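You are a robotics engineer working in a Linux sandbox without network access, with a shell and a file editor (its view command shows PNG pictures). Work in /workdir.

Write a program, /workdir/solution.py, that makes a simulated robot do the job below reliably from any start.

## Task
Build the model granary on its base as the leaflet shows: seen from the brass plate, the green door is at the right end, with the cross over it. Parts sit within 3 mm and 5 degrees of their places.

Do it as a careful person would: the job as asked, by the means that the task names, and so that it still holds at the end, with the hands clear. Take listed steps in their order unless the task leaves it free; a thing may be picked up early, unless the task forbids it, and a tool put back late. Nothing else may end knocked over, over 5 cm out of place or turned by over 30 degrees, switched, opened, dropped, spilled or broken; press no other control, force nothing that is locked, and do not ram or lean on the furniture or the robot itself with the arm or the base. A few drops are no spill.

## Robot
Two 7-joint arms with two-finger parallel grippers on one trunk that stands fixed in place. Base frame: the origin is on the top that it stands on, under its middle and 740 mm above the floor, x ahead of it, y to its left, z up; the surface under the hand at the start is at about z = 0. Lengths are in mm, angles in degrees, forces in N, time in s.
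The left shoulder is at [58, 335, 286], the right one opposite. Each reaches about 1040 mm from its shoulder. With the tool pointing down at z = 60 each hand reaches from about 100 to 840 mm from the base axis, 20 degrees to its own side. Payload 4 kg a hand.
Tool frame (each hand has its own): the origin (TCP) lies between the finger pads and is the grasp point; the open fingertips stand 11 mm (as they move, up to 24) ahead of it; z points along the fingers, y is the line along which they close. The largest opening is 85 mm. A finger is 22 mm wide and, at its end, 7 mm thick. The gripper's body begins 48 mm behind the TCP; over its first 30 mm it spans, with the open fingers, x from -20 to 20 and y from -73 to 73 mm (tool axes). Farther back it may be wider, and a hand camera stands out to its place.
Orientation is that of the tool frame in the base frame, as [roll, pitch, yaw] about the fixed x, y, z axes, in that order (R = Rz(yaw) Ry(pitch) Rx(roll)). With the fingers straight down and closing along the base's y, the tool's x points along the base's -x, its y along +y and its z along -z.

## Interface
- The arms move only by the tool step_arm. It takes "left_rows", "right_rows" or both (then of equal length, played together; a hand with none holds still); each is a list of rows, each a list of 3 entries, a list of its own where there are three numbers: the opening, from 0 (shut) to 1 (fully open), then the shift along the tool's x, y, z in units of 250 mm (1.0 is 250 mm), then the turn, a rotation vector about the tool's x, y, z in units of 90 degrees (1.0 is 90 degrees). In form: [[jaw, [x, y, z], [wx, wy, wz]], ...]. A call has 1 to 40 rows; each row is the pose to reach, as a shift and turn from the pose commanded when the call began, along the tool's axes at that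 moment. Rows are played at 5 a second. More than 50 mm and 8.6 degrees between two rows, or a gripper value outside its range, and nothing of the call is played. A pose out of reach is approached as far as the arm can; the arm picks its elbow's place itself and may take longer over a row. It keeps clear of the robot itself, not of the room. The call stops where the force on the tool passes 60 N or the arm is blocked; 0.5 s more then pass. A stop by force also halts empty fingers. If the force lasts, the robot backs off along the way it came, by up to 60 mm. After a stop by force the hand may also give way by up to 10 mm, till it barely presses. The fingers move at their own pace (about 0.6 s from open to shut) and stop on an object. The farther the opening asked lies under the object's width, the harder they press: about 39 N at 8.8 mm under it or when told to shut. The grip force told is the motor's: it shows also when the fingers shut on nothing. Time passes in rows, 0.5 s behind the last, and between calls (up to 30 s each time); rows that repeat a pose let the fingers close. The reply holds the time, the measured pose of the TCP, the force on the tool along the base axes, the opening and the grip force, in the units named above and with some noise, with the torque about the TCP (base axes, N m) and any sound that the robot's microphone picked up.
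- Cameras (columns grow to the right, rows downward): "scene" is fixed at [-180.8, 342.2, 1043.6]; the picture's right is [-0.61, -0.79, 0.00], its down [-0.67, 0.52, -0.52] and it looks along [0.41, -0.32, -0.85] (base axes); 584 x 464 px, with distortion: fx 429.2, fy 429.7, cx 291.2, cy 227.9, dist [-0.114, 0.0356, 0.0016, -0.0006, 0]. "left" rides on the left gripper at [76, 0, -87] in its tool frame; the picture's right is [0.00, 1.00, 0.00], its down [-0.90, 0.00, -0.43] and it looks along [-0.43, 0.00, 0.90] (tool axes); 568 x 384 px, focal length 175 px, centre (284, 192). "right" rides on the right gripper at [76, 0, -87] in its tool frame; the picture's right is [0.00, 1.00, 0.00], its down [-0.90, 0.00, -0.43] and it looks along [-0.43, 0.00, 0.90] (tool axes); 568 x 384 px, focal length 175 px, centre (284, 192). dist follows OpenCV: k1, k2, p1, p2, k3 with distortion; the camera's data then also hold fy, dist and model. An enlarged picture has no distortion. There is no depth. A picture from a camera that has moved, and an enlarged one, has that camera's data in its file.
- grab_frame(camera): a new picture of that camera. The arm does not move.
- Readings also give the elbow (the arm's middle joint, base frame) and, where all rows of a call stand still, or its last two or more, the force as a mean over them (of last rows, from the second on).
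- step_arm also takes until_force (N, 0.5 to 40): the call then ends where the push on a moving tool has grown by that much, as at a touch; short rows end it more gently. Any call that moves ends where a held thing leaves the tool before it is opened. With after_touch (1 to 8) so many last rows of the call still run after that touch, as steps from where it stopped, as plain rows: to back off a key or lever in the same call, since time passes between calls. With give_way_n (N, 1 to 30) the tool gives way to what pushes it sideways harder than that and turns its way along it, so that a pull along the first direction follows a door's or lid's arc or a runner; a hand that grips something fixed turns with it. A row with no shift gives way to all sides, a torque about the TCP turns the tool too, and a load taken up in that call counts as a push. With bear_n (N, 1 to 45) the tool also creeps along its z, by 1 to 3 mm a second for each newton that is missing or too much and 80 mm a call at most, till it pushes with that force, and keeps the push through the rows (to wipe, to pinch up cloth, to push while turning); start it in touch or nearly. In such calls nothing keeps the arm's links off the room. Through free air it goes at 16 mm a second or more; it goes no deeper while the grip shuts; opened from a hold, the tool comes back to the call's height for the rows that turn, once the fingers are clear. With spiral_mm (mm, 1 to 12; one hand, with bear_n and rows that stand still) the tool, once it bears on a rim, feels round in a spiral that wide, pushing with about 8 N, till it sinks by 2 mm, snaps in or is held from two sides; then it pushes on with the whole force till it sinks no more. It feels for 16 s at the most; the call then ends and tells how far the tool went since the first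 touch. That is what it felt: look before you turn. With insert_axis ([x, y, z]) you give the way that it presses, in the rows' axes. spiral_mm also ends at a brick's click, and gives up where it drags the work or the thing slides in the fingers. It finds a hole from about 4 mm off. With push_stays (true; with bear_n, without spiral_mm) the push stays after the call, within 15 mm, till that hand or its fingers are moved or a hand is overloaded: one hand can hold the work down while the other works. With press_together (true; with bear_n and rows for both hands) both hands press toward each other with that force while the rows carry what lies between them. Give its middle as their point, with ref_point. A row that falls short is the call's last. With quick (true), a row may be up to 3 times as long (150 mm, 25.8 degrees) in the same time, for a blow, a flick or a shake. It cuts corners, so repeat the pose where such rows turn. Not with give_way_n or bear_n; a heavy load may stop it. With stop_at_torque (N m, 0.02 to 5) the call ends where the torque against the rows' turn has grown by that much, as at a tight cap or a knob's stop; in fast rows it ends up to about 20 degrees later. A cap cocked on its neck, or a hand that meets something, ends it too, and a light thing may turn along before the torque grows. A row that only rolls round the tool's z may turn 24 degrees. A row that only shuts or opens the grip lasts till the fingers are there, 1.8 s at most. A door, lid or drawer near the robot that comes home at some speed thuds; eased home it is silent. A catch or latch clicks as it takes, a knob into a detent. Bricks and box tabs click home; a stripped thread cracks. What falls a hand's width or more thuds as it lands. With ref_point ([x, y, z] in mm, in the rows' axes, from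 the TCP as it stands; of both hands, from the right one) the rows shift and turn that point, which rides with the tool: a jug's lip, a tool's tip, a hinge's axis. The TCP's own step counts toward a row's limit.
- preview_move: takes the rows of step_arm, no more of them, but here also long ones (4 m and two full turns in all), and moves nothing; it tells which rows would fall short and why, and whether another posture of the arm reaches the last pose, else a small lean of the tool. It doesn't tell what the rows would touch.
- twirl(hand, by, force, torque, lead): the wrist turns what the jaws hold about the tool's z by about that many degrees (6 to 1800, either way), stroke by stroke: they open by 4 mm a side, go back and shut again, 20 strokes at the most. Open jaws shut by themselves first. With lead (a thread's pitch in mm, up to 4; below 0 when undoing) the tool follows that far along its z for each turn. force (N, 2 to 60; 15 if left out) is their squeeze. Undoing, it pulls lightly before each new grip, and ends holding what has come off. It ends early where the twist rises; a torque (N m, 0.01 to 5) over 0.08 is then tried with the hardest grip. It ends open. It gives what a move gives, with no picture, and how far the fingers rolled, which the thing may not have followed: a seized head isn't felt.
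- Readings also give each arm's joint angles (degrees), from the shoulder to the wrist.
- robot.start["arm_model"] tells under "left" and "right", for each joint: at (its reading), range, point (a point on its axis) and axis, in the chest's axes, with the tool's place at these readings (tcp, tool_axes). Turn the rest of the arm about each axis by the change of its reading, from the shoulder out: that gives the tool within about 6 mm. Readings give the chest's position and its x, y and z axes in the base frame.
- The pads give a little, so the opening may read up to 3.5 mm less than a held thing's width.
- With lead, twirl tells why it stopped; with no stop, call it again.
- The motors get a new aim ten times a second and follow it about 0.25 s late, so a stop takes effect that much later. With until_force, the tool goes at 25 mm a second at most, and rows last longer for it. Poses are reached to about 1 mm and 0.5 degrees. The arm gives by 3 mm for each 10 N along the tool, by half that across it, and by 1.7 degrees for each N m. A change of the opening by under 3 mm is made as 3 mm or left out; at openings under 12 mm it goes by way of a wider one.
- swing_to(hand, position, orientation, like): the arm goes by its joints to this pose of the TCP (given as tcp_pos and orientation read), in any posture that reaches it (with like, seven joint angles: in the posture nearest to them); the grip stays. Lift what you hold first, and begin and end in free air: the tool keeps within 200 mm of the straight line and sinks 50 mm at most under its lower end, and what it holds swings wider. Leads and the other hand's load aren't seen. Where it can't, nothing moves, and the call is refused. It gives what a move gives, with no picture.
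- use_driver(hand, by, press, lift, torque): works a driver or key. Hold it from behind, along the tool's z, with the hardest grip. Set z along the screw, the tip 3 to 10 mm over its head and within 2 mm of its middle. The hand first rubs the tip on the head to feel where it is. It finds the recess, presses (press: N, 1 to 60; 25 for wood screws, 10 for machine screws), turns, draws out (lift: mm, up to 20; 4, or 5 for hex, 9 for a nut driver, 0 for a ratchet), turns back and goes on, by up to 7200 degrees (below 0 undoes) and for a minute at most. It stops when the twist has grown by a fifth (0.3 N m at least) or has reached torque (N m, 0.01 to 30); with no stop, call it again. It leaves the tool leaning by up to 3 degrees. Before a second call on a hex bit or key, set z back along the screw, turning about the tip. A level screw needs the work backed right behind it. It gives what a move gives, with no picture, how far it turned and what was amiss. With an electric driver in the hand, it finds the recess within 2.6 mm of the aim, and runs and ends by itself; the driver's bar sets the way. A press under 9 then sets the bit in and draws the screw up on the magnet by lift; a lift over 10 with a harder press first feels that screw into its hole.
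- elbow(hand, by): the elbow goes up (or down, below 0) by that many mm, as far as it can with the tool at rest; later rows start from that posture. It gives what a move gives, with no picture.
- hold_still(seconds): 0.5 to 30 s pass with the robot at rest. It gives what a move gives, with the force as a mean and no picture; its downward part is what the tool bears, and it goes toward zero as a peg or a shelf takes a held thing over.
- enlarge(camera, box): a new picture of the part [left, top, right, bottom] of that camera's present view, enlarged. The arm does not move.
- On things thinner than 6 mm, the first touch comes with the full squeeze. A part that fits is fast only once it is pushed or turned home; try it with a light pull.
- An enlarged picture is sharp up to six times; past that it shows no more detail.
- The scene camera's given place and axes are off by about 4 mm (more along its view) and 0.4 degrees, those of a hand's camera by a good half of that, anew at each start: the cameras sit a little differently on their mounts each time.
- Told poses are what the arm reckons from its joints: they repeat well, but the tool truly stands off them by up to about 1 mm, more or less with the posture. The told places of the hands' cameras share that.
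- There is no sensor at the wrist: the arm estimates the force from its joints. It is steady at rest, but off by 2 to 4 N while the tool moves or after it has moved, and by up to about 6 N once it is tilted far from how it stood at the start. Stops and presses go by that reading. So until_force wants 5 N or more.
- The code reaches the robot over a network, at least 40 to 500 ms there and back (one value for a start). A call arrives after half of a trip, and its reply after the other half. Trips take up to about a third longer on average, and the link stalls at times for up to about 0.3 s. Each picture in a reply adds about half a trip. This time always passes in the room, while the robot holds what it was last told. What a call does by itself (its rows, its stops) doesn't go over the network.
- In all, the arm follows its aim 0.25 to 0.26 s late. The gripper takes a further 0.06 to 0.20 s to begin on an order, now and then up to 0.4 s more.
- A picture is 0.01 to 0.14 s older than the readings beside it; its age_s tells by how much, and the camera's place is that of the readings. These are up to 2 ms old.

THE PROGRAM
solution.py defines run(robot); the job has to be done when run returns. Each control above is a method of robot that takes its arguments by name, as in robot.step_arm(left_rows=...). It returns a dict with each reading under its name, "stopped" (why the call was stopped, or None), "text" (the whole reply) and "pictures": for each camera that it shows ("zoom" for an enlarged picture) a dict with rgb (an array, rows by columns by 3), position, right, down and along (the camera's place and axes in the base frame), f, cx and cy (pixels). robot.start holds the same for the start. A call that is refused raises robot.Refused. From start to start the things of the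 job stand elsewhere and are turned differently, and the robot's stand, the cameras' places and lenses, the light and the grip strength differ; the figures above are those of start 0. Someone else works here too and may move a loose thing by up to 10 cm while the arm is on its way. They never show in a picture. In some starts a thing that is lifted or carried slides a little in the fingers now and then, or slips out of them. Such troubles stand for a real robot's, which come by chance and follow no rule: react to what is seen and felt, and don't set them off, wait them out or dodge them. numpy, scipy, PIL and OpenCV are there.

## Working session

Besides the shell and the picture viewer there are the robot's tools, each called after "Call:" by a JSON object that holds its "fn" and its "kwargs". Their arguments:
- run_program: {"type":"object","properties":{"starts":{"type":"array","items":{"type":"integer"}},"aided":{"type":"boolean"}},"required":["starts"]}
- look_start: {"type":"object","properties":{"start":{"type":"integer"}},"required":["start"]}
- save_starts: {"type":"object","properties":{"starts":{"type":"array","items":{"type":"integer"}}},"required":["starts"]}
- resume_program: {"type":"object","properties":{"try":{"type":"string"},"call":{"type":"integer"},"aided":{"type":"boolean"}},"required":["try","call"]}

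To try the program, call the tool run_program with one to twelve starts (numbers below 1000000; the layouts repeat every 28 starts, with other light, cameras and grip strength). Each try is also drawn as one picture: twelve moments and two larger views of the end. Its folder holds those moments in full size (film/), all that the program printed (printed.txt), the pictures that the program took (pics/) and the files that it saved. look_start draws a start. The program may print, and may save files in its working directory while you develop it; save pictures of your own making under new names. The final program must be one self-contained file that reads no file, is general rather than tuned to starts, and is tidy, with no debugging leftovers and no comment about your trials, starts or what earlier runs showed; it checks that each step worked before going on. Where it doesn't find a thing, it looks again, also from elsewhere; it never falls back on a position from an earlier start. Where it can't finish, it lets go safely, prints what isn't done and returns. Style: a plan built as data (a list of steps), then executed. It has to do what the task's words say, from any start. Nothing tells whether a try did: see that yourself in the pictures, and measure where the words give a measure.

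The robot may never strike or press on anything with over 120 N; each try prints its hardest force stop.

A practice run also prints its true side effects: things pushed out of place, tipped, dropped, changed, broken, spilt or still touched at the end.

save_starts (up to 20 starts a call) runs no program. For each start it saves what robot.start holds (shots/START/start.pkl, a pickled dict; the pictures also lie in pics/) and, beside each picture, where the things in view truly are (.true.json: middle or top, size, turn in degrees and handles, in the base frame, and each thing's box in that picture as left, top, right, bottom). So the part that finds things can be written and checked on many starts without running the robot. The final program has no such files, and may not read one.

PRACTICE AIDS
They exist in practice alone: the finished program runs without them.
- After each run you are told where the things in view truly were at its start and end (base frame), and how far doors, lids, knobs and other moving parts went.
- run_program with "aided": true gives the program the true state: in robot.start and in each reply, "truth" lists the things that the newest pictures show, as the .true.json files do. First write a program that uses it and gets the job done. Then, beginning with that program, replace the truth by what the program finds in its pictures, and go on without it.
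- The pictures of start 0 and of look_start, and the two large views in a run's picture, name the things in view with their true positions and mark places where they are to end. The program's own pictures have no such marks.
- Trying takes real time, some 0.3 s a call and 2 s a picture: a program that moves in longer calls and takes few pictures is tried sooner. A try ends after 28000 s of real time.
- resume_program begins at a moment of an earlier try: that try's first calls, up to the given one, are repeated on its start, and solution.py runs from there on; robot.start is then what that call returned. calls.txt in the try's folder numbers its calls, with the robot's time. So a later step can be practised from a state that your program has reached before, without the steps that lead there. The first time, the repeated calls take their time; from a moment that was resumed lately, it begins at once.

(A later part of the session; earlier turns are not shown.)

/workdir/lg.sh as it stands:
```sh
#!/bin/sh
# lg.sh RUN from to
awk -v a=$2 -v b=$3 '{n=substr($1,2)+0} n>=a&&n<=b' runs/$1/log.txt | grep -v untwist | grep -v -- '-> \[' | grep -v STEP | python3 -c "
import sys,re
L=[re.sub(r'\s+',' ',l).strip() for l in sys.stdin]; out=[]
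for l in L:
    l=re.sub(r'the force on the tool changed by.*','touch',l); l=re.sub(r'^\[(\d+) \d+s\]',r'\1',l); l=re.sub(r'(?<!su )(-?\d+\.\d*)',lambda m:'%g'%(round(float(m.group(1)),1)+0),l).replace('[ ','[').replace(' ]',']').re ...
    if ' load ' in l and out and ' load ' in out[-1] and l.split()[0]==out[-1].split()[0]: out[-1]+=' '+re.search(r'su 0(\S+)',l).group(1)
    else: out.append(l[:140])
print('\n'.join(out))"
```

Call:
{"fn": "run_program", "kwargs": {"starts": [44,45,46,47,48,49,50,51,52,53,54,55], "aided": true}}

```text
start 44: the program ran to its end; ended at 1014 s after 864 calls; force stops 0; side effects: none; picture: runs/035_start44/film.png
truly, at the start (base frame, mm): granary base middle [355.0, -201.0, 11.0], turned -82.0 degrees; granary pillar middle [146.0, 91.0, 39.0], turned -72.0 degrees; pillar capstone middle [371.0, 310.0, 6.0], turned -65.0 degrees; granary pillar middle [369.0, 61.0, 39.0], turned 63.0 degrees; pillar capstone middle [128.0, 212.0, 6.0], turned -170.0 degrees; granary pillar middle [189.0, 130.0, 39.0], turned 99.0 degrees; pillar capstone middle [268.0, 337.0, 6.0], turned -75.0 degrees; granary pillar middle [475.0, 190.0, 39.0], turned 152.0 degrees; pillar capstone middle [203.0, 197.0, 6.0], turned -6.0 degrees; granary pillar middle [143.0, -152.0, 39.0], turned 179.0 degrees; pillar capstone middle [109.0, -26.0, 6.0], turned 154.0 degrees; granary pillar middle [400.0, 143.0, 39.0], turned 14.0 degrees; pillar capstone middle [591.0, 259.0, 6.0], turned -114.0 degrees; granary floor middle [257.0, -486.0, 19.0], turned 31.0 degrees; door gable middle [469.0, -474.0, 59.0], turned 99.0 degrees; plain gable middle [477.0, -529.0, 59.0], turned -81.0 degrees
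truly, at the end (base frame, mm): granary base middle [355.0, -201.0, 11.0], turned -82.0 degrees; granary pillar middle [327.0, -206.0, 50.0], turned -171.0 degrees; pillar capstone middle [339.0, -283.0, 73.0], turned -63.0 degrees; granary pillar middle [373.0, -119.0, 50.0], turned -82.0 degrees; granary pillar middle [338.0, -283.0, 50.0], turned -82.0 degrees; pillar capstone middle [397.0, -275.0, 73.0], turned -20.0 degrees; granary pillar middle [396.0, -274.0, 50.0], turned 8.0 degrees; granary pillar middle [315.0, -129.0, 50.0], turned 98.0 degrees; granary pillar middle [385.0, -197.0, 50.0], turned -82.0 degrees; pillar capstone middle [385.0, -197.0, 73.0], turned -34.0 degrees; granary floor middle [355.0, -202.0, 97.0], turned 98.0 degrees; door gable middle [371.0, -305.0, 133.0], turned -81.0 degrees; plain gable middle [341.0, -99.0, 133.0], turned 98.0 degrees; roof cross middle [371.0, -305.0, 227.0], turned -82.0 degrees; roof pinnacle middle [341.0, -100.0, 224.0], turned 98.0 degrees; slatted wall middle [318.0, -208.0, 124.0], turned 99.0 degrees
built 20 t 1014 438:capstone 5: capstone is not where it was | 859:The granary is built.

start 45: the program ran to its end; ended at 1058 s after 844 calls; force stops 0; side effects: none; picture: runs/035_start45/film.png
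truly, at the start (base frame, mm): granary base middle [361.0, -216.0, 11.0], turned -84.0 degrees; granary pillar middle [491.0, -96.0, 39.0], turned 124.0 degrees; pillar capstone middle [529.0, 282.0, 6.0], turned 16.0 degrees; granary pillar middle [98.0, -48.0, 39.0], turned -21.0 degrees; pillar capstone middle [107.0, 245.0, 6.0], turned -139.0 degrees; granary pillar middle [503.0, -173.0, 39.0], turned 2.0 degrees; pillar capstone middle [364.0, 104.0, 6.0], turned -120.0 degrees; granary pillar middle [421.0, -28.0, 39.0], turned -150.0 degrees; pillar capstone middle [340.0, 173.0, 6.0], turned -157.0 degrees; granary pillar middle [154.0, 101.0, 39.0], turned -145.0 degrees; pillar capstone middle [234.0, 173.0, 6.0], turned -175.0 degrees; granary pillar middle [215.0, -212.0, 39.0], turned -160.0 degrees; pillar capstone middle [220.0, 260.0, 6.0], turned 125.0 degrees; granary floor middle [213.0, -518.0, 19.0], turned -74.0 degrees; door gable middle [482.0, -472.0, 59.0], turned 99.0 degrees; plain gable middle [491.0, -528.0, 59.0], turned -81.0 degrees
truly, at the end (base frame, mm): granary base middle [361.0, -215.0, 11.0], turned -84.0 degrees; granary pillar middle [390.0, -212.0, 50.0], turned 6.0 degrees; pillar capstone middle [399.0, -289.0, 73.0], turned -49.0 degrees; granary pillar middle [341.0, -296.0, 50.0], turned 6.0 degrees; granary pillar middle [333.0, -218.0, 50.0], turned -174.0 degrees; pillar capstone middle [325.0, -142.0, 73.0], turned 6.0 degrees; granary pillar middle [382.0, -134.0, 50.0], turned -174.0 degrees; pillar capstone middle [381.0, -134.0, 73.0], turned -134.0 degrees; granary pillar middle [399.0, -290.0, 50.0], turned -173.0 degrees; pillar capstone middle [334.0, -218.0, 73.0], turned -167.0 degrees; granary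 pillar middle [324.0, -141.0, 50.0], turned -174.0 degrees; pillar capstone middle [390.0, -213.0, 73.0], turned -127.0 degrees; granary floor middle [362.0, -215.0, 97.0], turned -84.0 degrees; door gable middle [373.0, -318.0, 133.0], turned -84.0 degrees; plain gable middle [351.0, -111.0, 133.0], turned 97.0 degrees; roof cross middle [374.0, -318.0, 227.0], turned 96.0 degrees
built 20 t 1058 840:The granary is built.

start 46: the program ran to its end; ended at 882 s after 776 calls; force stops 0; side effects: none; picture: runs/035_start46/film.png
truly, at the start (base frame, mm): granary base middle [390.0, -276.0, 11.0], turned -169.0 degrees; granary pillar middle [248.0, 122.0, 39.0], turned -47.0 degrees; pillar capstone middle [74.0, 187.0, 6.0], turned 58.0 degrees; granary pillar middle [314.0, -147.0, 39.0], turned -105.0 degrees; pillar capstone middle [105.0, -225.0, 6.0], turned -103.0 degrees; granary pillar middle [369.0, -125.0, 39.0], turned 154.0 degrees; pillar capstone middle [287.0, 305.0, 6.0], turned -128.0 degrees; granary pillar middle [169.0, 134.0, 39.0], turned -128.0 degrees; pillar capstone middle [166.0, 20.0, 6.0], turned 178.0 degrees; granary pillar middle [400.0, -41.0, 39.0], turned 125.0 degrees; granary pillar middle [92.0, -1.0, 39.0], turned 4.0 degrees; pillar capstone middle [572.0, 200.0, 6.0], turned -30.0 degrees; granary floor middle [147.0, -599.0, 19.0], turned 112.0 degrees; door gable middle [437.0, -538.0, 59.0], turned 87.0 degrees; plain gable middle [434.0, -594.0, 59.0], turned -93.0 degrees; roof cross middle [417.0, -445.0, 30.0], turned 150.0 degrees
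truly, at the end (base frame, mm): granary base middle [390.0, -276.0, 11.0], turned -169.0 degrees; granary pillar middle [308.0, -264.0, 50.0], turned 101.0 degrees; granary pillar middle [472.0, -291.0, 50.0], turned -169.0 degrees; granary pillar middle [461.0, -233.0, 50.0], turned 101.0 degrees; granary pillar middle [319.0, -320.0, 50.0], turned -169.0 degrees; pillar capstone middle [473.0, -292.0, 73.0], turned 144.0 degrees; granary pillar middle [385.0, -249.0, 50.0], turned -79.0 degrees; granary pillar middle [396.0, -306.0, 50.0], turned -78.0 degrees; pillar capstone middle [397.0, -306.0, 73.0], turned 70.0 degrees; granary floor middle [391.0, -277.0, 97.0], turned -169.0 degrees; door gable middle [289.0, -297.0, 133.0], turned -169.0 degrees; plain gable middle [493.0, -258.0, 133.0], turned 11.0 degrees; roof cross middle [289.0, -297.0, 227.0], turned -169.0 degrees; roof pinnacle middle [494.0, -258.0, 224.0], turned -169.0 degrees; slatted wall middle [383.0, -241.0, 124.0], turned 11.0 degrees; slatted wall middle [398.0, -315.0, 124.0], turned 11.0 degrees
built 20 t 882 772:The granary is built.

start 47: the program ran to its end; ended at 1593 s after 1038 calls; force stops 0; side effects: none; picture: runs/035_start47/film.png
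truly, at the start (base frame, mm): granary base middle [350.0, -137.0, 11.0], turned -176.0 degrees; granary pillar middle [243.0, 285.0, 39.0], turned 179.0 degrees; pillar capstone middle [384.0, 252.0, 6.0], turned -101.0 degrees; granary pillar middle [354.0, 57.0, 39.0], turned 66.0 degrees; pillar capstone middle [329.0, 400.0, 6.0], turned -118.0 degrees; granary pillar middle [115.0, 171.0, 39.0], turned -90.0 degrees; pillar capstone middle [390.0, 172.0, 6.0], turned -19.0 degrees; granary pillar middle [443.0, 313.0, 39.0], turned -11.0 degrees; granary pillar middle [392.0, 0.0, 39.0], turned -89.0 degrees; pillar capstone middle [472.0, 383.0, 6.0], turned -147.0 degrees; granary pillar middle [141.0, 217.0, 39.0], turned -26.0 degrees; pillar capstone middle [560.0, 344.0, 6.0], turned -83.0 degrees; granary floor middle [135.0, -522.0, 19.0], turned -93.0 degrees; door gable middle [413.0, -416.0, 59.0], turned 86.0 degrees; plain gable middle [409.0, -472.0, 59.0], turned -94.0 degrees; roof cross middle [538.0, -134.0, 30.0], turned 164.0 degrees
truly, at the end (base frame, mm): granary base middle [350.0, -137.0, 11.0], turned -176.0 degrees; granary pillar middle [270.0, -114.0, 50.0], turned -176.0 degrees; pillar capstone middle [430.0, -161.0, 73.0], turned 9.0 degrees; granary pillar middle [430.0, -160.0, 50.0], turned 4.0 degrees; pillar capstone middle [270.0, -115.0, 73.0], turned -173.0 degrees; granary pillar middle [348.0, -109.0, 50.0], turned 5.0 degrees; pillar capstone middle [427.0, -103.0, 73.0], turned -94.0 degrees; granary pillar middle [274.0, -172.0, 50.0], turned 4.0 degrees; granary pillar middle [426.0, -103.0, 50.0], turned 94.0 degrees; pillar capstone middle [275.0, -173.0, 73.0], turned 63.0 degrees; granary pillar middle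 [352.0, -166.0, 50.0], turned 4.0 degrees; pillar capstone middle [352.0, -167.0, 73.0], turned 41.0 degrees; granary floor middle [350.0, -138.0, 97.0], turned 4.0 degrees; door gable middle [247.0, -146.0, 133.0], turned -176.0 degrees; plain gable middle [455.0, -131.0, 133.0], turned 4.0 degrees; roof cross middle [538.0, -134.0, 30.0], turned 164.0 degrees
built 17 t 1593 293:capstone 1: capstone slip | 431:capstone 3: capstone slip | 549:capstone 5: capstone slip | 620:capstone 6: capstone slip | 866:roof: roof is not clear for fingers | 919:roof: roof does not go in | 932:roof: roof does not go in | 946:roof: roof does not go in | 961:roof: roof does not go in | 998:roof: roof does not go in | 1012:roof: roof does not go in | 1027:roof: roof does not go in | 1027:Stopped: no way is left for roof.  Not done: roof, cross, pi

start 48: the program ran to its end; ended at 924 s after 778 calls; force stops 0; side effects: none; picture: runs/035_start48/film.png
truly, at the start (base frame, mm): granary base middle [272.0, -241.0, 11.0], turned -98.0 degrees; granary pillar middle [121.0, -91.0, 39.0], turned -70.0 degrees; pillar capstone middle [322.0, 174.0, 6.0], turned 137.0 degrees; granary pillar middle [463.0, -181.0, 39.0], turned 84.0 degrees; pillar capstone middle [329.0, 284.0, 6.0], turned -166.0 degrees; granary pillar middle [188.0, 179.0, 39.0], turned 118.0 degrees; pillar capstone middle [327.0, -54.0, 6.0], turned 64.0 degrees; granary pillar middle [380.0, 159.0, 39.0], turned -63.0 degrees; pillar capstone middle [359.0, 14.0, 6.0], turned -5.0 degrees; granary pillar middle [132.0, 246.0, 39.0], turned 82.0 degrees; pillar capstone middle [357.0, 84.0, 6.0], turned -47.0 degrees; granary pillar middle [398.0, -225.0, 39.0], turned -175.0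 degrees; pillar capstone middle [408.0, 252.0, 6.0], turned -96.0 degrees; granary floor middle [8.0, -519.0, 19.0], turned 91.0 degrees; door gable middle [296.0, -555.0, 59.0], turned 64.0 degrees; plain gable middle [271.0, -605.0, 59.0], turned -116.0 degrees
truly, at the end (base frame, mm): granary base middle [272.0, -241.0, 11.0], turned -98.0 degrees; granary pillar middle [255.0, -160.0, 50.0], turned -8.0 degrees; pillar capstone middle [302.0, -246.0, 73.0], turned -35.0 degrees; granary pillar middle [244.0, -237.0, 50.0], turned 82.0 degrees; pillar capstone middle [290.0, -322.0, 73.0], turned -84.0 degrees; granary pillar middle [232.0, -314.0, 50.0], turned 172.0 degrees; pillar capstone middle [255.0, -160.0, 73.0], turned 86.0 degrees; granary pillar middle [302.0, -245.0, 50.0], turned 172.0 degrees; pillar capstone middle [312.0, -169.0, 73.0], turned -88.0 degrees; granary pillar middle [290.0, -322.0, 50.0], turned 82.0 degrees; pillar capstone middle [244.0, -237.0, 73.0], turned -86.0 degrees; granary pillar middle [313.0, -168.0, 50.0], turned 82.0 degrees; pillar capstone middle [232.0, -314.0, 73.0], turned -14.0 degrees; granary floor middle [272.0, -241.0, 97.0], turned -98.0 degrees; door gable middle [257.0, -344.0, 133.0], turned -98.0 degrees; plain gable middle [287.0, -139.0, 133.0], turned 82.0 degrees
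built 20 t 924 774:The granary is built.

start 49: the program ran to its end; ended at 951 s after 810 calls; force stops 0; side effects: none; picture: runs/035_start49/film.png
truly, at the start (base frame, mm): granary base middle [183.0, 64.0, 11.0], turned -79.0 degrees; granary pillar middle [151.0, 289.0, 39.0], turned -69.0 degrees; pillar capstone middle [175.0, 380.0, 6.0], turned -174.0 degrees; granary pillar middle [235.0, 436.0, 39.0], turned 78.0 degrees; pillar capstone middle [138.0, 549.0, 6.0], turned -118.0 degrees; granary pillar middle [381.0, 382.0, 39.0], turned -176.0 degrees; pillar capstone middle [530.0, 495.0, 6.0], turned 167.0 degrees; granary pillar middle [446.0, 86.0, 39.0], turned 129.0 degrees; pillar capstone middle [323.0, 502.0, 6.0], turned -100.0 degrees; granary pillar middle [296.0, 417.0, 39.0], turned -44.0 degrees; pillar capstone middle [392.0, 460.0, 6.0], turned -128.0 degrees; granary pillar middle [473.0, 157.0, 39.0], turned 118.0 degrees; pillar capstone middle [387.0, 204.0, 6.0], turned -86.0 degrees; granary floor middle [176.0, -162.0, 19.0], turned 175.0 degrees; door gable middle [384.0, -229.0, 59.0], turned 89.0 degrees; plain gable middle [384.0, -285.0, 59.0], turned -91.0 degrees
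truly, at the end (base frame, mm): granary base middle [183.0, 64.0, 11.0], turned -79.0 degrees; granary pillar middle [228.0, -7.0, 50.0], turned 102.0 degrees; granary pillar middle [212.0, 69.0, 50.0], turned 102.0 degrees; pillar capstone middle [228.0, -8.0, 73.0], turned -77.0 degrees; granary pillar middle [197.0, 146.0, 50.0], turned -168.0 degrees; pillar capstone middle [212.0, 69.0, 73.0], turned -91.0 degrees; granary pillar middle [170.0, -19.0, 50.0], turned -169.0 degrees; pillar capstone middle [156.0, 58.0, 73.0], turned -88.0 degrees; granary pillar middle [156.0, 58.0, 50.0], turned -168.0 degrees; pillar capstone middle [196.0, 145.0, 73.0], turned -46.0 degrees; granary floor middle [184.0, 64.0, 97.0], turned -79.0 degrees; roof cross middle [204.0, -38.0, 227.0], turned -79.0 degrees; roof pinnacle middle [162.0, 166.0, 224.0], turned 101.0 degrees; granary roof middle [183.0, 64.0, 178.0], turned -79.0 degrees
built 20 t 951 805:The granary is built.

start 50: the program ran to its end; ended at 1206 s after 964 calls; force stops 0; side effects: pressed on wall north with the arm or base; picture: runs/035_start50/film.png
truly, at the start (base frame, mm): granary base middle [469.0, -212.0, 11.0], turned -24.0 degrees; granary pillar middle [317.0, -54.0, 39.0], turned -75.0 degrees; pillar capstone middle [76.0, -218.0, 6.0], turned 158.0 degrees; granary pillar middle [130.0, 175.0, 39.0], turned -156.0 degrees; pillar capstone middle [182.0, -293.0, 6.0], turned -82.0 degrees; granary pillar middle [158.0, 114.0, 39.0], turned 136.0 degrees; pillar capstone middle [-14.0, 106.0, 6.0], turned 28.0 degrees; granary pillar middle [115.0, 47.0, 39.0], turned 71.0 degrees; pillar capstone middle [137.0, -155.0, 6.0], turned -98.0 degrees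; granary pillar middle [521.0, -91.0, 39.0], turned 126.0 degrees; pillar capstone middle [251.0, 10.0, 6.0], turned 40.0 degrees; granary pillar middle [312.0, -313.0, 39.0], turned -24.0 degrees; pillar capstone middle [100.0, -21.0, 6.0], turned -168.0 degrees; granary floor middle [642.0, -449.0, 19.0], turned 23.0 degrees; door gable middle [737.0, -247.0, 59.0], turned 149.0 degrees; plain gable middle [785.0, -276.0, 59.0], turned -31.0 degrees
truly, at the end (base frame, mm): granary base middle [469.0, -212.0, 11.0], turned -24.0 degrees; granary pillar middle [410.0, -153.0, 50.0], turned -24.0 degrees; pillar capstone middle [385.0, -206.0, 73.0], turned -78.0 degrees; granary pillar middle [528.0, -269.0, 50.0], turned 66.0 degrees; pillar capstone middle [457.0, -238.0, 73.0], turned -148.0 degrees; granary pillar middle [457.0, -237.0, 50.0], turned 66.0 degrees; pillar capstone middle [410.0, -153.0, 73.0], turned -30.0 degrees; granary pillar middle [386.0, -206.0, 50.0], turned 67.0 degrees; pillar capstone middle [528.0, -269.0, 73.0], turned -161.0 degrees; granary floor middle [469.0, -212.0, 97.0], turned 156.0 degrees; door gable middle [564.0, -253.0, 133.0], turned -24.0 degrees; plain gable middle [374.0, -169.0, 133.0], turned 156.0 degrees; roof cross middle [516.0, -32.0, 30.0], turned -159.0 degrees; roof pinnacle middle [893.0, -324.0, 27.0], turned 56.0 degrees; slatted wall middle [395.0, -409.0, 33.0], turned -90.0 degrees; slatted wall middle [898.0, -172.0, 38.0], turned -45.0 degrees
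built 15 t 1206 125:pillar 2: pillar does not sit in fingers as it should | 271:pillar 6: pillar slip | 519:capstone 6: capstone slip | 749:front wall: wall does not go in | 763:front wall: wall does not go in | 776:front wall: wall does not go in | 792:front wall: wall does not go in | 820:front wall: wall slip | 924:front wall: wall does not go in | 938:front wall: wall does not go in | 951:front wall: wall does not go in | 951:Stopped: no way is left for front wall.  Not done: front wal

start 51: the program ran to its end; ended at 1205 s after 953 calls; force stops 0; side effects: none; picture: runs/035_start51/film.png
truly, at the start (base frame, mm): granary base middle [346.0, -220.0, 11.0], turned -82.0 degrees; granary pillar middle [160.0, 87.0, 10.0], turned 5.0 degrees; pillar capstone middle [372.0, 39.0, 6.0], turned 69.0 degrees; granary pillar middle [153.0, 195.0, 39.0], turned 113.0 degrees; pillar capstone middle [229.0, 229.0, 6.0], turned 64.0 degrees; granary pillar middle [458.0, -239.0, 39.0], turned -5.0 degrees; pillar capstone middle [195.0, 329.0, 6.0], turned -46.0 degrees; granary pillar middle [369.0, 139.0, 39.0], turned -5.0 degrees; pillar capstone middle [403.0, 337.0, 6.0], turned -67.0 degrees; granary pillar middle [181.0, -278.0, 39.0], turned -47.0 degrees; pillar capstone middle [324.0, 233.0, 6.0], turned -86.0 degrees; granary pillar middle [567.0, 255.0, 39.0], turned -52.0 degrees; granary floor middle [122.0, -518.0, 19.0], turned -159.0 degrees; door gable middle [456.0, -513.0, 59.0], turned 83.0 degrees; plain gable middle [449.0, -568.0, 59.0], turned -97.0 degrees; roof cross middle [505.0, -100.0, 30.0], turned 34.0 degrees
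truly, at the end (base frame, mm): granary base middle [346.0, -220.0, 11.0], turned -82.0 degrees; pillar capstone middle [309.0, -147.0, 73.0], turned 62.0 degrees; granary pillar middle [328.0, -302.0, 50.0], turned -82.0 degrees; granary pillar middle [308.0, -147.0, 50.0], turned 98.0 degrees; granary pillar middle [318.0, -224.0, 50.0], turned 97.0 degrees; pillar capstone middle [328.0, -301.0, 73.0], turned -119.0 degrees; granary pillar middle [365.0, -139.0, 50.0], turned -83.0 degrees; pillar capstone middle [318.0, -224.0, 73.0], turned 28.0 degrees; granary pillar middle [386.0, -294.0, 50.0], turned 8.0 degrees; granary floor middle [347.0, -220.0, 97.0], turned -82.0 degrees; door gable middle [361.0, -324.0, 133.0], turned -82.0 degrees; plain gable middle [333.0, -116.0, 133.0], turned 98.0 degrees; roof cross middle [361.0, -323.0, 227.0], turned -82.0 degrees; roof pinnacle middle [333.0, -117.0, 224.0], turned -82.0 degrees; slatted wall middle [310.0, -226.0, 124.0], turned 98.0 degrees; granary roof middle [347.0, -220.0, 178.0], turned -82.0 degrees
built 20 t 1204 157:pillar 3: pillar does not sit in fingers as it should | 293:pillar 6: pillar slip | 455:capstone 4: capstone is not where it was | 904:pinnacle: pinnacle does not go in | 922:pinnacle: pinnacle does not go in | 948:The granary is built.

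start 52: the program ran to its end; ended at 776 s after 562 calls; force stops 0; side effects: none; picture: runs/035_start52/film.png
truly, at the start (base frame, mm): granary base middle [579.0, 47.0, 11.0], turned -4.0 degrees; granary pillar middle [216.0, -56.0, 39.0], turned 104.0 degrees; pillar capstone middle [237.0, -221.0, 6.0], turned 138.0 degrees; granary pillar middle [89.0, -4.0, 39.0], turned -124.0 degrees; pillar capstone middle [243.0, 314.0, 6.0], turned -23.0 degrees; granary pillar middle [492.0, -127.0, 39.0], turned 28.0 degrees; pillar capstone middle [103.0, -165.0, 6.0], turned -155.0 degrees; granary pillar middle [549.0, -75.0, 39.0], turned -163.0 degrees; pillar capstone middle [388.0, -145.0, 6.0], turned 69.0 degrees; granary pillar middle [370.0, -208.0, 39.0], turned 45.0 degrees; pillar capstone middle [197.0, 11.0, 6.0], turned -131.0 degrees; granary pillar middle [510.0, 166.0, 39.0], turned -113.0 degrees; pillar capstone middle [355.0, 94.0, 6.0], turned -179.0 degrees; granary floor middle [775.0, -201.0, 19.0], turned 78.0 degrees; door gable middle [836.0, 84.0, 59.0], turned 177.0 degrees; plain gable middle [892.0, 80.0, 59.0], turned -3.0 degrees
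truly, at the end (base frame, mm): granary base middle [579.0, 47.0, 11.0], turned -4.0 degrees; granary pillar middle [655.0, 12.0, 51.0], turned -94.0 degrees; pillar capstone middle [237.0, -221.0, 6.0], turned 138.0 degrees; granary pillar middle [659.0, 70.0, 51.0], turned -4.0 degrees; pillar capstone middle [242.0, 312.0, 6.0], turned -26.0 degrees; granary pillar middle [578.0, 18.0, 51.0], turned -94.0 degrees; pillar capstone middle [103.0, -165.0, 6.0], turned -155.0 degrees; granary pillar middle [500.0, 24.0, 51.0], turned 86.0 degrees; pillar capstone middle [500.0, 25.0, 74.0], turned 110.0 degrees; granary pillar middle [581.0, 77.0, 51.0], turned -4.0 degrees; pillar capstone middle [577.0, 18.0, 74.0], turned -121.0 degrees; granary pillar middle [504.0, 82.0, 51.0], turned 86.0 degrees; pillar capstone middle [504.0, 82.0, 74.0], turned -19.0 degrees; granary floor middle [775.0, -201.0, 19.0], turned 78.0 degrees; door gable middle [821.0, 63.0, 59.0], turned 153.0 degrees; plain gable middle [871.0, 38.0, 59.0], turned -27.0 degrees
built 9 t 776 287:pillar 6: pillar is not where it was | 359:capstone 1: capstone is not where it was | 512:capstone 4: capstone does not sit in fingers as it should | 514:capstone 4: capstone slip | 556:capstone 4: capstone cannot be moved | 556:Stopped: no way is left for capstone 4.  Not done: capstone

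start 53: the program ran to its end; ended at 1285 s after 873 calls; force stops 0; side effects: none; picture: runs/035_start53/film.png
truly, at the start (base frame, mm): granary base middle [362.0, 219.0, 11.0], turned 165.0 degrees; granary pillar middle [396.0, 601.0, 39.0], turned 3.0 degrees; pillar capstone middle [277.0, 572.0, 6.0], turned 86.0 degrees; granary pillar middle [200.0, 397.0, 39.0], turned 68.0 degrees; pillar capstone middle [511.0, 750.0, 6.0], turned 86.0 degrees; granary pillar middle [508.0, 597.0, 39.0], turned -164.0 degrees; pillar capstone middle [249.0, 742.0, 6.0], turned 147.0 degrees; granary pillar middle [410.0, 317.0, 39.0], turned 158.0 degrees; pillar capstone middle [486.0, 493.0, 6.0], turned 18.0 degrees; granary pillar middle [322.0, 352.0, 39.0], turned 79.0 degrees; pillar capstone middle [599.0, 601.0, 6.0], turned 58.0 degrees; granary pillar middle [343.0, 587.0, 39.0], turned -129.0 degrees; pillar capstone middle [745.0, 531.0, 6.0], turned 80.0 degrees; granary floor middle [173.0, -110.0, 19.0], turned -128.0 degrees; door gable middle [370.0, -62.0, 59.0], turned 71.0 degrees; plain gable middle [352.0, -115.0, 59.0], turned -109.0 degrees
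truly, at the end (base frame, mm): granary base middle [362.0, 219.0, 11.0], turned 165.0 degrees; granary pillar middle [295.0, 267.0, 50.0], turned -15.0 degrees; pillar capstone middle [429.0, 169.0, 73.0], turned 10.0 degrees; granary pillar middle [370.0, 246.0, 50.0], turned -15.0 degrees; pillar capstone middle [279.0, 211.0, 73.0], turned 26.0 degrees; granary pillar middle [279.0, 210.0, 50.0], turned 74.0 degrees; pillar capstone middle [294.0, 266.0, 73.0], turned -106.0 degrees; granary pillar middle [444.0, 226.0, 50.0], turned -15.0 degrees; pillar capstone middle [444.0, 226.0, 73.0], turned 153.0 degrees; granary pillar middle [430.0, 170.0, 50.0], turned -105.0 degrees; pillar capstone middle [370.0, 245.0, 73.0], turned -152.0 degrees; granary pillar middle [354.0, 190.0, 50.0], turned 165.0 degrees; pillar capstone middle [354.0, 190.0, 73.0], turned 81.0 degrees; granary floor middle [362.0, 218.0, 97.0], turned -16.0 degrees; door gable middle [262.0, 246.0, 133.0], turned 165.0 degrees; plain gable middle [463.0, 190.0, 133.0], turned -16.0 degrees
built 20 t 1285 614:front wall: wall does not go in | 634:front wall: wall does not go in | 653:front wall: wall does not go in | 671:front wall: wall does not go in | 869:The granary is built.

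start 54: the program ran to its end; ended at 1648 s after 951 calls; force stops 0; side effects: none; picture: runs/035_start54/film.png
truly, at the start (base frame, mm): granary base middle [331.0, -215.0, 11.0], turned -81.0 degrees; granary pillar middle [171.0, -169.0, 39.0], turned -3.0 degrees; pillar capstone middle [144.0, 31.0, 6.0], turned 4.0 degrees; granary pillar middle [369.0, 89.0, 39.0], turned -159.0 degrees; pillar capstone middle [350.0, 148.0, 6.0], turned 109.0 degrees; granary pillar middle [497.0, -190.0, 39.0], turned -169.0 degrees; pillar capstone middle [516.0, 260.0, 6.0], turned -39.0 degrees; granary pillar middle [569.0, -247.0, 39.0], turned -77.0 degrees; pillar capstone middle [423.0, 355.0, 6.0], turned -81.0 degrees; granary pillar middle [194.0, 328.0, 39.0], turned 86.0 degrees; pillar capstone middle [152.0, 141.0, 6.0], turned 28.0 degrees; granary pillar middle [93.0, 66.0, 39.0], turned -77.0 degrees; pillar capstone middle [297.0, 228.0, 6.0], turned -71.0 degrees; granary floor middle [133.0, -527.0, 19.0], turned 129.0 degrees; door gable middle [436.0, -448.0, 59.0], turned 92.0 degrees; plain gable middle [438.0, -504.0, 59.0], turned -88.0 degrees
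truly, at the end (base frame, mm): granary base middle [331.0, -215.0, 11.0], turned -81.0 degrees; granary pillar middle [290.0, -142.0, 50.0], turned -81.0 degrees; granary pillar middle [359.0, -210.0, 50.0], turned 9.0 degrees; pillar capstone middle [348.0, -134.0, 73.0], turned -19.0 degrees; granary pillar middle [348.0, -134.0, 50.0], turned 99.0 degrees; pillar capstone middle [314.0, -296.0, 73.0], turned -166.0 degrees; granary pillar middle [303.0, -219.0, 50.0], turned -81.0 degrees; pillar capstone middle [372.0, -289.0, 73.0], turned 152.0 degrees; granary pillar middle [372.0, -288.0, 50.0], turned -172.0 degrees; granary pillar middle [314.0, -297.0, 50.0], turned -171.0 degrees; pillar capstone middle [360.0, -210.0, 73.0], turned -135.0 degrees; granary floor middle [331.0, -215.0, 97.0], turned -81.0 degrees; door gable middle [348.0, -318.0, 133.0], turned -81.0 degrees; plain gable middle [316.0, -112.0, 133.0], turned 99.0 degrees; roof cross middle [346.0, -376.0, 7.0], turned -32.0 degrees; roof pinnacle middle [515.0, -584.0, 15.0], turned -4.0 degrees
built 18 t 1648 221:pillar 5: pillar does not sit in fingers as it should | 223:pillar 5: pillar slip | 307:pillar 5: right arm finds no way to [ 40. 137.  68.] | 328:pillar 5: pillar does not sit in fingers as it should | 573:capstone 4: capstone slip | 946:cross: cross cannot be moved | 946:Stopped: no way is left for cross.  Not done: cross, pinnacl

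start 55: the program ran to its end; ended at 1124 s after 919 calls; force stops 0; side effects: none; picture: runs/035_start55/film.png
truly, at the start (base frame, mm): granary base middle [595.0, -81.0, 11.0], turned -8.0 degrees; granary pillar middle [411.0, 25.0, 39.0], turned 117.0 degrees; pillar capstone middle [143.0, -242.0, 6.0], turned -35.0 degrees; granary pillar middle [273.0, 42.0, 39.0], turned -30.0 degrees; pillar capstone middle [167.0, 175.0, 6.0], turned -113.0 degrees; granary pillar middle [343.0, 43.0, 39.0], turned 47.0 degrees; pillar capstone middle [326.0, -204.0, 6.0], turned -80.0 degrees; granary pillar middle [607.0, 38.0, 39.0], turned 95.0 degrees; pillar capstone middle [218.0, -1.0, 6.0], turned -96.0 degrees; granary pillar middle [517.0, -256.0, 39.0], turned -106.0 degrees; pillar capstone middle [613.0, 107.0, 6.0], turned 26.0 degrees; granary pillar middle [399.0, -22.0, 39.0], turned 133.0 degrees; granary floor middle [905.0, -321.0, 19.0], turned 69.0 degrees; door gable middle [846.0, -1.0, 59.0], turned 179.0 degrees; plain gable middle [902.0, -2.0, 59.0], turned -1.0 degrees; roof cross middle [705.0, 36.0, 30.0], turned 9.0 degrees
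truly, at the end (base frame, mm): granary base middle [595.0, -81.0, 11.0], turned -8.0 degrees; granary pillar middle [599.0, -52.0, 50.0], turned 82.0 degrees; pillar capstone middle [669.0, -120.0, 73.0], turned -147.0 degrees; granary pillar middle [676.0, -62.0, 50.0], turned -98.0 degrees; granary pillar middle [668.0, -121.0, 50.0], turned 172.0 degrees; pillar capstone middle [514.0, -99.0, 73.0], turned 17.0 degrees; granary pillar middle [522.0, -41.0, 50.0], turned 82.0 degrees; pillar capstone middle [592.0, -110.0, 73.0], turned -43.0 degrees; granary pillar middle [591.0, -109.0, 50.0], turned -8.0 degrees; pillar capstone middle [522.0, -42.0, 73.0], turned -118.0 degrees; granary pillar middle [514.0, -99.0, 50.0], turned -8.0 degrees; granary floor middle [596.0, -80.0, 97.0], turned 172.0 degrees; door gable middle [699.0, -95.0, 133.0], turned -7.0 degrees; plain gable middle [493.0, -66.0, 133.0], turned 172.0 degrees; roof cross middle [700.0, -94.0, 227.0], turned 173.0 degrees; roof pinnacle middle [493.0, -67.0, 224.0], turned 172.0 degrees
built 20 t 1124 915:The granary is built.
```

```bash
cd /workdir; ./lg.sh 035_start53 585 720 | cut -c1-130
```

```text
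588 fit#368 measure wall [1.1 4.9 -0.1 0 0 0] su 0.77 n 217
591 home_in err [-0.4 0 0.5 -0.1 0.1 -0.2]
592 descend short 0 err [-0.3 0.3 -0.3 -0.1 0.1 -0.2] F [-1.2 -0.5 1.3]
593 jaw -4.1 -> 6 34N F [-0.9 -0.5 1.2]
597 fit#369 load wall [0 0 -1.4 0 0 0] su 0.28 n 329 .52 .56
604 fit#372 measure door gable [0.4 0.4 -0.7 0 0 0.2] su 0.65 n 130
604 fit#373 measure plain gable [0.3 0.4 -0.9 0 0 0] su 0.70 n 298
606 fit#374 load wall [-0.1 -0.1 -0.9 0 0 0.1] su 0.62 n 366 .62 .63
607 home_in err [0.1 0.3 -0.2 0 -0.1 0]
608 descend short 0 err [-0.1 0.1 0.1 0 -0.1 0] F [-0.5 0.7 -0.6]
610 fit#377 load wall [0 0.3 -1.4 0.1 0 0] su 0.73 n 366 .73 .74
611 step_arm STOP stopped in row 19 (left hand): touch
611 descend short 17.1 err [0.2 0.5 17.1 0.3 0.6 -0.1] F [-0.7 0.4 0.7]
613 fit#380 load wall [0.5 0.1 -13.8 0 0 -0.1] su 0.35 n 354 .51 .54
614 PRINT front wall: the wall does not go in
620 fit#383 measure door gable [0.6 0.1 -0.2 0 0 0.1] su 0.62 n 126
620 fit#384 measure plain gable [0.3 -0.1 -1 0 0 -0.1] su 0.67 n 284
622 fit#385 load wall [0.9 -0.1 0.1 0 0 -0.1] su 0.91 n 233 .91 .91
627 home_in err [-0.2 -0.9 -0.1 0 -0.4 0.4]
628 descend short 0 err [0.6 0.4 0.2 0.1 0.3 0] F [-1.7 -0.6 -0.1]
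630 fit#388 load wall [0.4 -0.1 0 0 0 -0.1] su 0.92 n 288 .92 .92
631 step_arm STOP stopped in row 22 (left hand): touch
631 descend short 12.8 err [0.8 0.6 12.8 0.3 0.9 -0.3] F [-0.4 0.7 1.5]
633 fit#391 load wall [0.3 -0.2 -6.9 0 0 0.1] su 0.28 n 284 .38 .42
634 PRINT front wall: the wall does not go in
643 fit#394 measure door gable [-0.8 -1 0.3 0 0 0] su 0.65 n 300
643 fit#395 measure plain gable [-0.4 -0.6 0.2 0 0 0] su 0.64 n 186
645 fit#396 load wall [-1.4 0.5 2.5 0 0 0.1] su 0.84 n 300 .51 .86
646 home_in err [-0.5 0 -0.7 0.1 0 -0.2]
647 descend short 0 err [0.3 0.3 1.9 -0.1 -0.6 0.1] F [-2.2 -0.2 3.2]
649 fit#399 load wall [-0.5 -0.3 -1 0 0 0] su 0.80 n 294 .82 .81
650 step_arm STOP stopped in row 20 (left hand): touch
650 descend short 16.6 err [0.2 0.4 16.6 -0.2 -1 0.4] F [-1.2 -0.8 2]
652 fit#402 load wall [0.1 0.3 -1.1 0 0 0.4] su 0.43 n 302 .41 .45
653 PRINT front wall: the wall does not go in
659 fit#405 measure door gable [-0.2 -1 -0.3 0 0 -0.3] su 0.64 n 268
659 fit#406 measure plain gable [0.2 -0.2 0.2 0 0 -0.2] su 0.60 n 190
661 fit#407 load wall [0.1 0.1 -9.1 0 0 0.1] su 0.70 n 277 .74 .62
664 home_in err [-0.4 0 -0.1 0.1 -0.1 -0.3]
665 descend short 0 err [-0.1 -0.8 -0.7 0.1 -0.1 -0.3] F [-1.5 -1.2 0.5]
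667 fit#410 load wall [-0.5 0 0.2 0 0 0] su 0.72 n 336 .72 .60
668 step_arm STOP stopped in row 12 (left hand): touch
668 descend short 36.4 err [0.5 0.3 36.4 -0.1 -1.2 0.1] F [-1.2 -0.7 0.8]
670 fit#413 load wall [0.1 -0.6 -0.2 0 0 0] su 0.68 n 334 .69 .50
671 PRINT front wall: the wall does not go in
671 set_down wall [190.3 491.6 0] up [0 0 1] cost 1.1 tilt 41
677 fit#416 load wall [0.1 -0.4 0.2 0 0 0.2] su 0.84 n 347 .84 .84
678 descend short 0 err [0.1 0 -0.3 0.1 0.2 0.2] F [-1.6 -0.9 0.4]
679 step_arm STOP stopped in row 5 (left hand): touch
679 descend short 4.7 err [0.7 -0.1 4.6 0.1 0.5 0.2] F [-0.7 0 0.7]
681 pick wall [190.3 491.6 0] left cost 0.2 tilt 20 width 5.9 rise 0 exit [0 0 1]
690 fit#419 measure wall [-0.2 -0.1 0.4 0 0 0.1] su 0.88 n 308
690 fit#420 measure wall [-0.1 -0.1 0.2 0 0 0.1] su 0.79 n 272
690 fit#421 measure wall [4.3 -0.2 0.1 0 0 0.1] su 0.67 n 293
692 home_in err [0.2 -0.4 0.4 0 0.1 0.1]
693 descend short 0 err [0.1 0.1 -0.1 0 0.2 0.1] F [0.2 -0.6 1.4]
694 jaw -4.1 -> 6 34N F [-0.2 -0.8 1.3]
698 fit#422 load wall [0.1 0 -0.5 0 0 0] su 0.83 n 442 .83 .84
706 fit#425 measure door gable [-0.4 1.1 -0.9 0 0 0.1] su 0.61 n 209
706 fit#426 measure plain gable [-0.6 0.2 -0.9 0 0 0.3] su 0.70 n 280
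708 fit#427 load wall [-0.1 0.1 -0.6 0 0 -0.1] su 0.91 n 441 .91 .91
709 home_in err [-0.5 -0.1 -0.3 0 0.1 0.1]
710 descend short 0 err [0.1 0.3 -0.1 0 0.1 0.1] F [-1 -0.3 0.9]
712 fit#430 load wall [0.4 -0.2 0.1 0 0 -0.1] su 0.92 n 444 .91 .92
713 descend short 0 err [-0.1 -0.1 0.3 0 0.1 0.1] F [-1.1 0 1]
719 fit#433 measure wall [0 -0.2 0.6 0.1 0.3 0] su 0.84 n 268
719 fit#434 measure wall [-0.3 -0.3 0.7 0.1 0.4 0] su 0.84 n 268
719 placed front wall off [-0.3 -0.3 0 0 0 0] in base [0.4 -36.9 91]
719 pick wall [488.9 -155.1 6.7] left cost 0.5 tilt 0 width 5.9 rise 12 exit [0 0 1]
```

```bash
cd /workdir && ./lg.sh 035_start50 715 830 | cut -c1-130
```

```text
718 fit#401 measure plain gable [-0.6 -1.1 -0.1 -0.1 0.3 0] su 0.58 n 397
718 fit#402 measure plain gable [-0.6 -1.1 -0.1 -0.1 0.1 0] su 0.58 n 390
718 placed plain gable off [-0.6 -1.1 0 0 0 0] in base [-105.4 -1.6 91]
718 pick wall [868 -201.2 6.7] right cost 1.3 tilt 30 width 5.9 rise 12 exit [0 0 1]
726 fit#403 measure wall [1.5 -0.3 -1.5 0 0 0] su 0.76 n 275
727 home_in err [0.5 -0.2 1.8 -0.1 0 -0.1]
728 descend short 0 err [0.8 0.2 1.7 -0.1 0 -0.1] F [-1.1 0.9 1.6]
729 jaw -4.1 -> 6 41N F [-0.9 0.7 1.7]
733 fit#404 load wall [0.5 -0.7 2.3 0 0 0.1] su 0.81 n 341 .80 .83
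742 fit#407 measure door gable [0.1 2.2 -0.9 0 0 0.4] su 0.65 n 414
742 fit#408 measure plain gable [-0.1 1.7 -0.1 0 0 0.1] su 0.59 n 230
744 fit#409 load wall [-0.7 0.4 0 0 0 -0.1] su 0.64 n 340 .65 .67
745 home_in err [0 -0.1 1.1 -0.2 -0.4 -0.1]
746 step_arm STOP stopped in row 10 (right hand): touch
746 descend short 12.7 err [0.8 0.2 12.6 -0.7 -0.4 -0.3] F [-1.6 -4.2 4.3]
748 fit#412 load wall [-0.6 0.1 0.8 -0.2 0.1 -0.1] su 0.60 n 343 .61 .62
749 PRINT front wall: the wall does not go in
755 fit#415 measure door gable [0.1 0.1 -0.9 0 0 0] su 0.63 n 397
755 fit#416 measure plain gable [-0.3 0.3 -0.2 0 0 0.1] su 0.60 n 231
757 fit#417 load wall [-0.2 0.1 -3.1 0 0 0.1] su 0.57 n 326 .58 .58
759 home_in err [-0.3 0.4 0.4 0.1 0.1 0.3]
760 step_arm STOP stopped in row 12 (right hand): touch
760 descend short 10 err [0.2 0 10 -0.4 0.1 0] F [0.3 -1 2.9]
762 fit#420 load wall [-0.5 0 3.4 -0.1 0.1 0] su 0.65 n 344 .69 .70
763 PRINT front wall: the wall does not go in
769 fit#423 measure door gable [0 0.3 -1.3 0 0 0] su 0.63 n 398
769 fit#424 measure plain gable [-0.3 -0.1 -0.3 0 0 0] su 0.59 n 231
771 fit#425 load wall [-0.3 -0.1 0.5 0 0 0.1] su 0.66 n 328 .66 .66
772 home_in err [0.3 0.4 -0.4 0.3 0 -0.1]
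773 descend short 0 err [0 -0.3 3 -0.3 -0.5 -0.2] F [-0.3 -3.4 8.5]
775 fit#428 load wall [-0.2 0.2 7.9 0 0 0] su 0.60 n 367 .67 .68
776 PRINT front wall: the wall does not go in
785 fit#431 measure door gable [-0.3 -1.8 -0.5 0 0 -0.1] su 0.61 n 237
785 fit#432 measure plain gable [2.1 -2.6 0.1 0 0 0] su 0.46 n 461
787 fit#433 load wall [0 -0.4 2.5 -0.1 0.1 0] su 0.76 n 372 .75 .76
788 home_in err [-0.2 0.1 0.5 -0.2 0.3 0]
789 step_arm STOP stopped in row 9 (right hand): touch
789 descend short 11.9 err [-0.9 -1.1 11.8 -0.2 0.4 -0.1] F [-0.2 -1.3 3.4]
791 fit#436 load wall [0.1 -0.5 0.5 0 0 -0.2] su 0.78 n 370 .78 .79
792 PRINT front wall: the wall does not go in
792 set_down wall [394.7 -414.8 0] up [0 0 1] cost 0.8 tilt 39
799 fit#439 load wall [-0.1 -0.2 0.8 0 0 -0.1] su 0.76 n 384 .76 .76
800 descend short 0 err [2.5 0.3 1.3 0.2 0.3 0.1] F [1.5 -2.7 5.6]
801 step_arm STOP stopped in row 5 (right hand): touch
801 descend short 6.9 err [2.7 -0.1 6.3 0.2 0.1 0] F [-0.1 -3.8 1.9]
803 pick wall [394.7 -414.8 0] right cost 0 tilt 0 width 5.9 rise 0 exit [0 0 1]
810 fit#442 measure wall [3.1 -1.3 0.7 0 0 0.7] su 0.80 n 235
810 fit#443 measure wall [-5.8 -1.3 0.6 0 0 0.7] su 0.80 n 235
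810 fit#444 measure wall [2.9 -1.4 0.1 0 0 0.7] su 0.59 n 208
812 home_in err [0.2 0.3 0 0.1 0 0.2]
813 descend short 0 err [0.4 0.9 0.1 0.1 0.1 0.2] F [1.8 -1.2 2.3]
814 jaw -4.1 -> 6 41N F [1.9 -1.3 2.3]
818 fit#445 load wall [-0.2 0.2 -0.2 0 0 0.2] su 0.92 n 283 .92 .92
820 step_arm STOP stopped in row 10 (right hand): the held thing left the tool; the commanded pose is now the measured one []
820 SLIP wall at [451.5 -291.8 236.9] width 0
820 PRINT front wall: the wall slipped out of the fingers
822 search wall [451.5 -291.8 236.9]
```

```bash
cd /workdir && ./lg.sh 035_start53 560 588 | cut -c1-130 | tail -5; cat sf.py; python3 sf.py 035_start53 368 371 379 382 -2
```

```text
580 fit#366 measure plain gable [0 0.7 -1.2 0 -0.2 0.1] su 0.63 n 372
580 fit#367 measure plain gable [0.2 0.4 -1.2 -0.1 0 0.1] su 0.63 n 371
580 placed plain gable off [0.2 0.3 0 0 0 0.1] in base [-104.3 0.1 91]
580 pick wall [450.3 -144.8 6.7] left cost 0.4 tilt 0 width 5.9 rise 12 exit [0 0 1]
588 fit#368 measure wall [1.1 4.9 -0.1 0 0 0] su 0.77 n 217
from dev import *
import sys
a=[x for x in sys.argv[2:] if not x.startswith('-')]
run=sorted(glob.glob('runs/'+sys.argv[1]))[-1]
if '-v' in sys.argv: sheet([draw(runview(run,int(n)),[],gain=1.3) for n in a],min(len(a),2 if len(a)<5 else 3),sc=1 if len(a)<5 else .75)
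else: showfits(run,list(map(int,a)),2 if '-2' in sys.argv else 3,prior='-p' in sys.argv,sc=1 if '-2' in sys.argv else .75)
```

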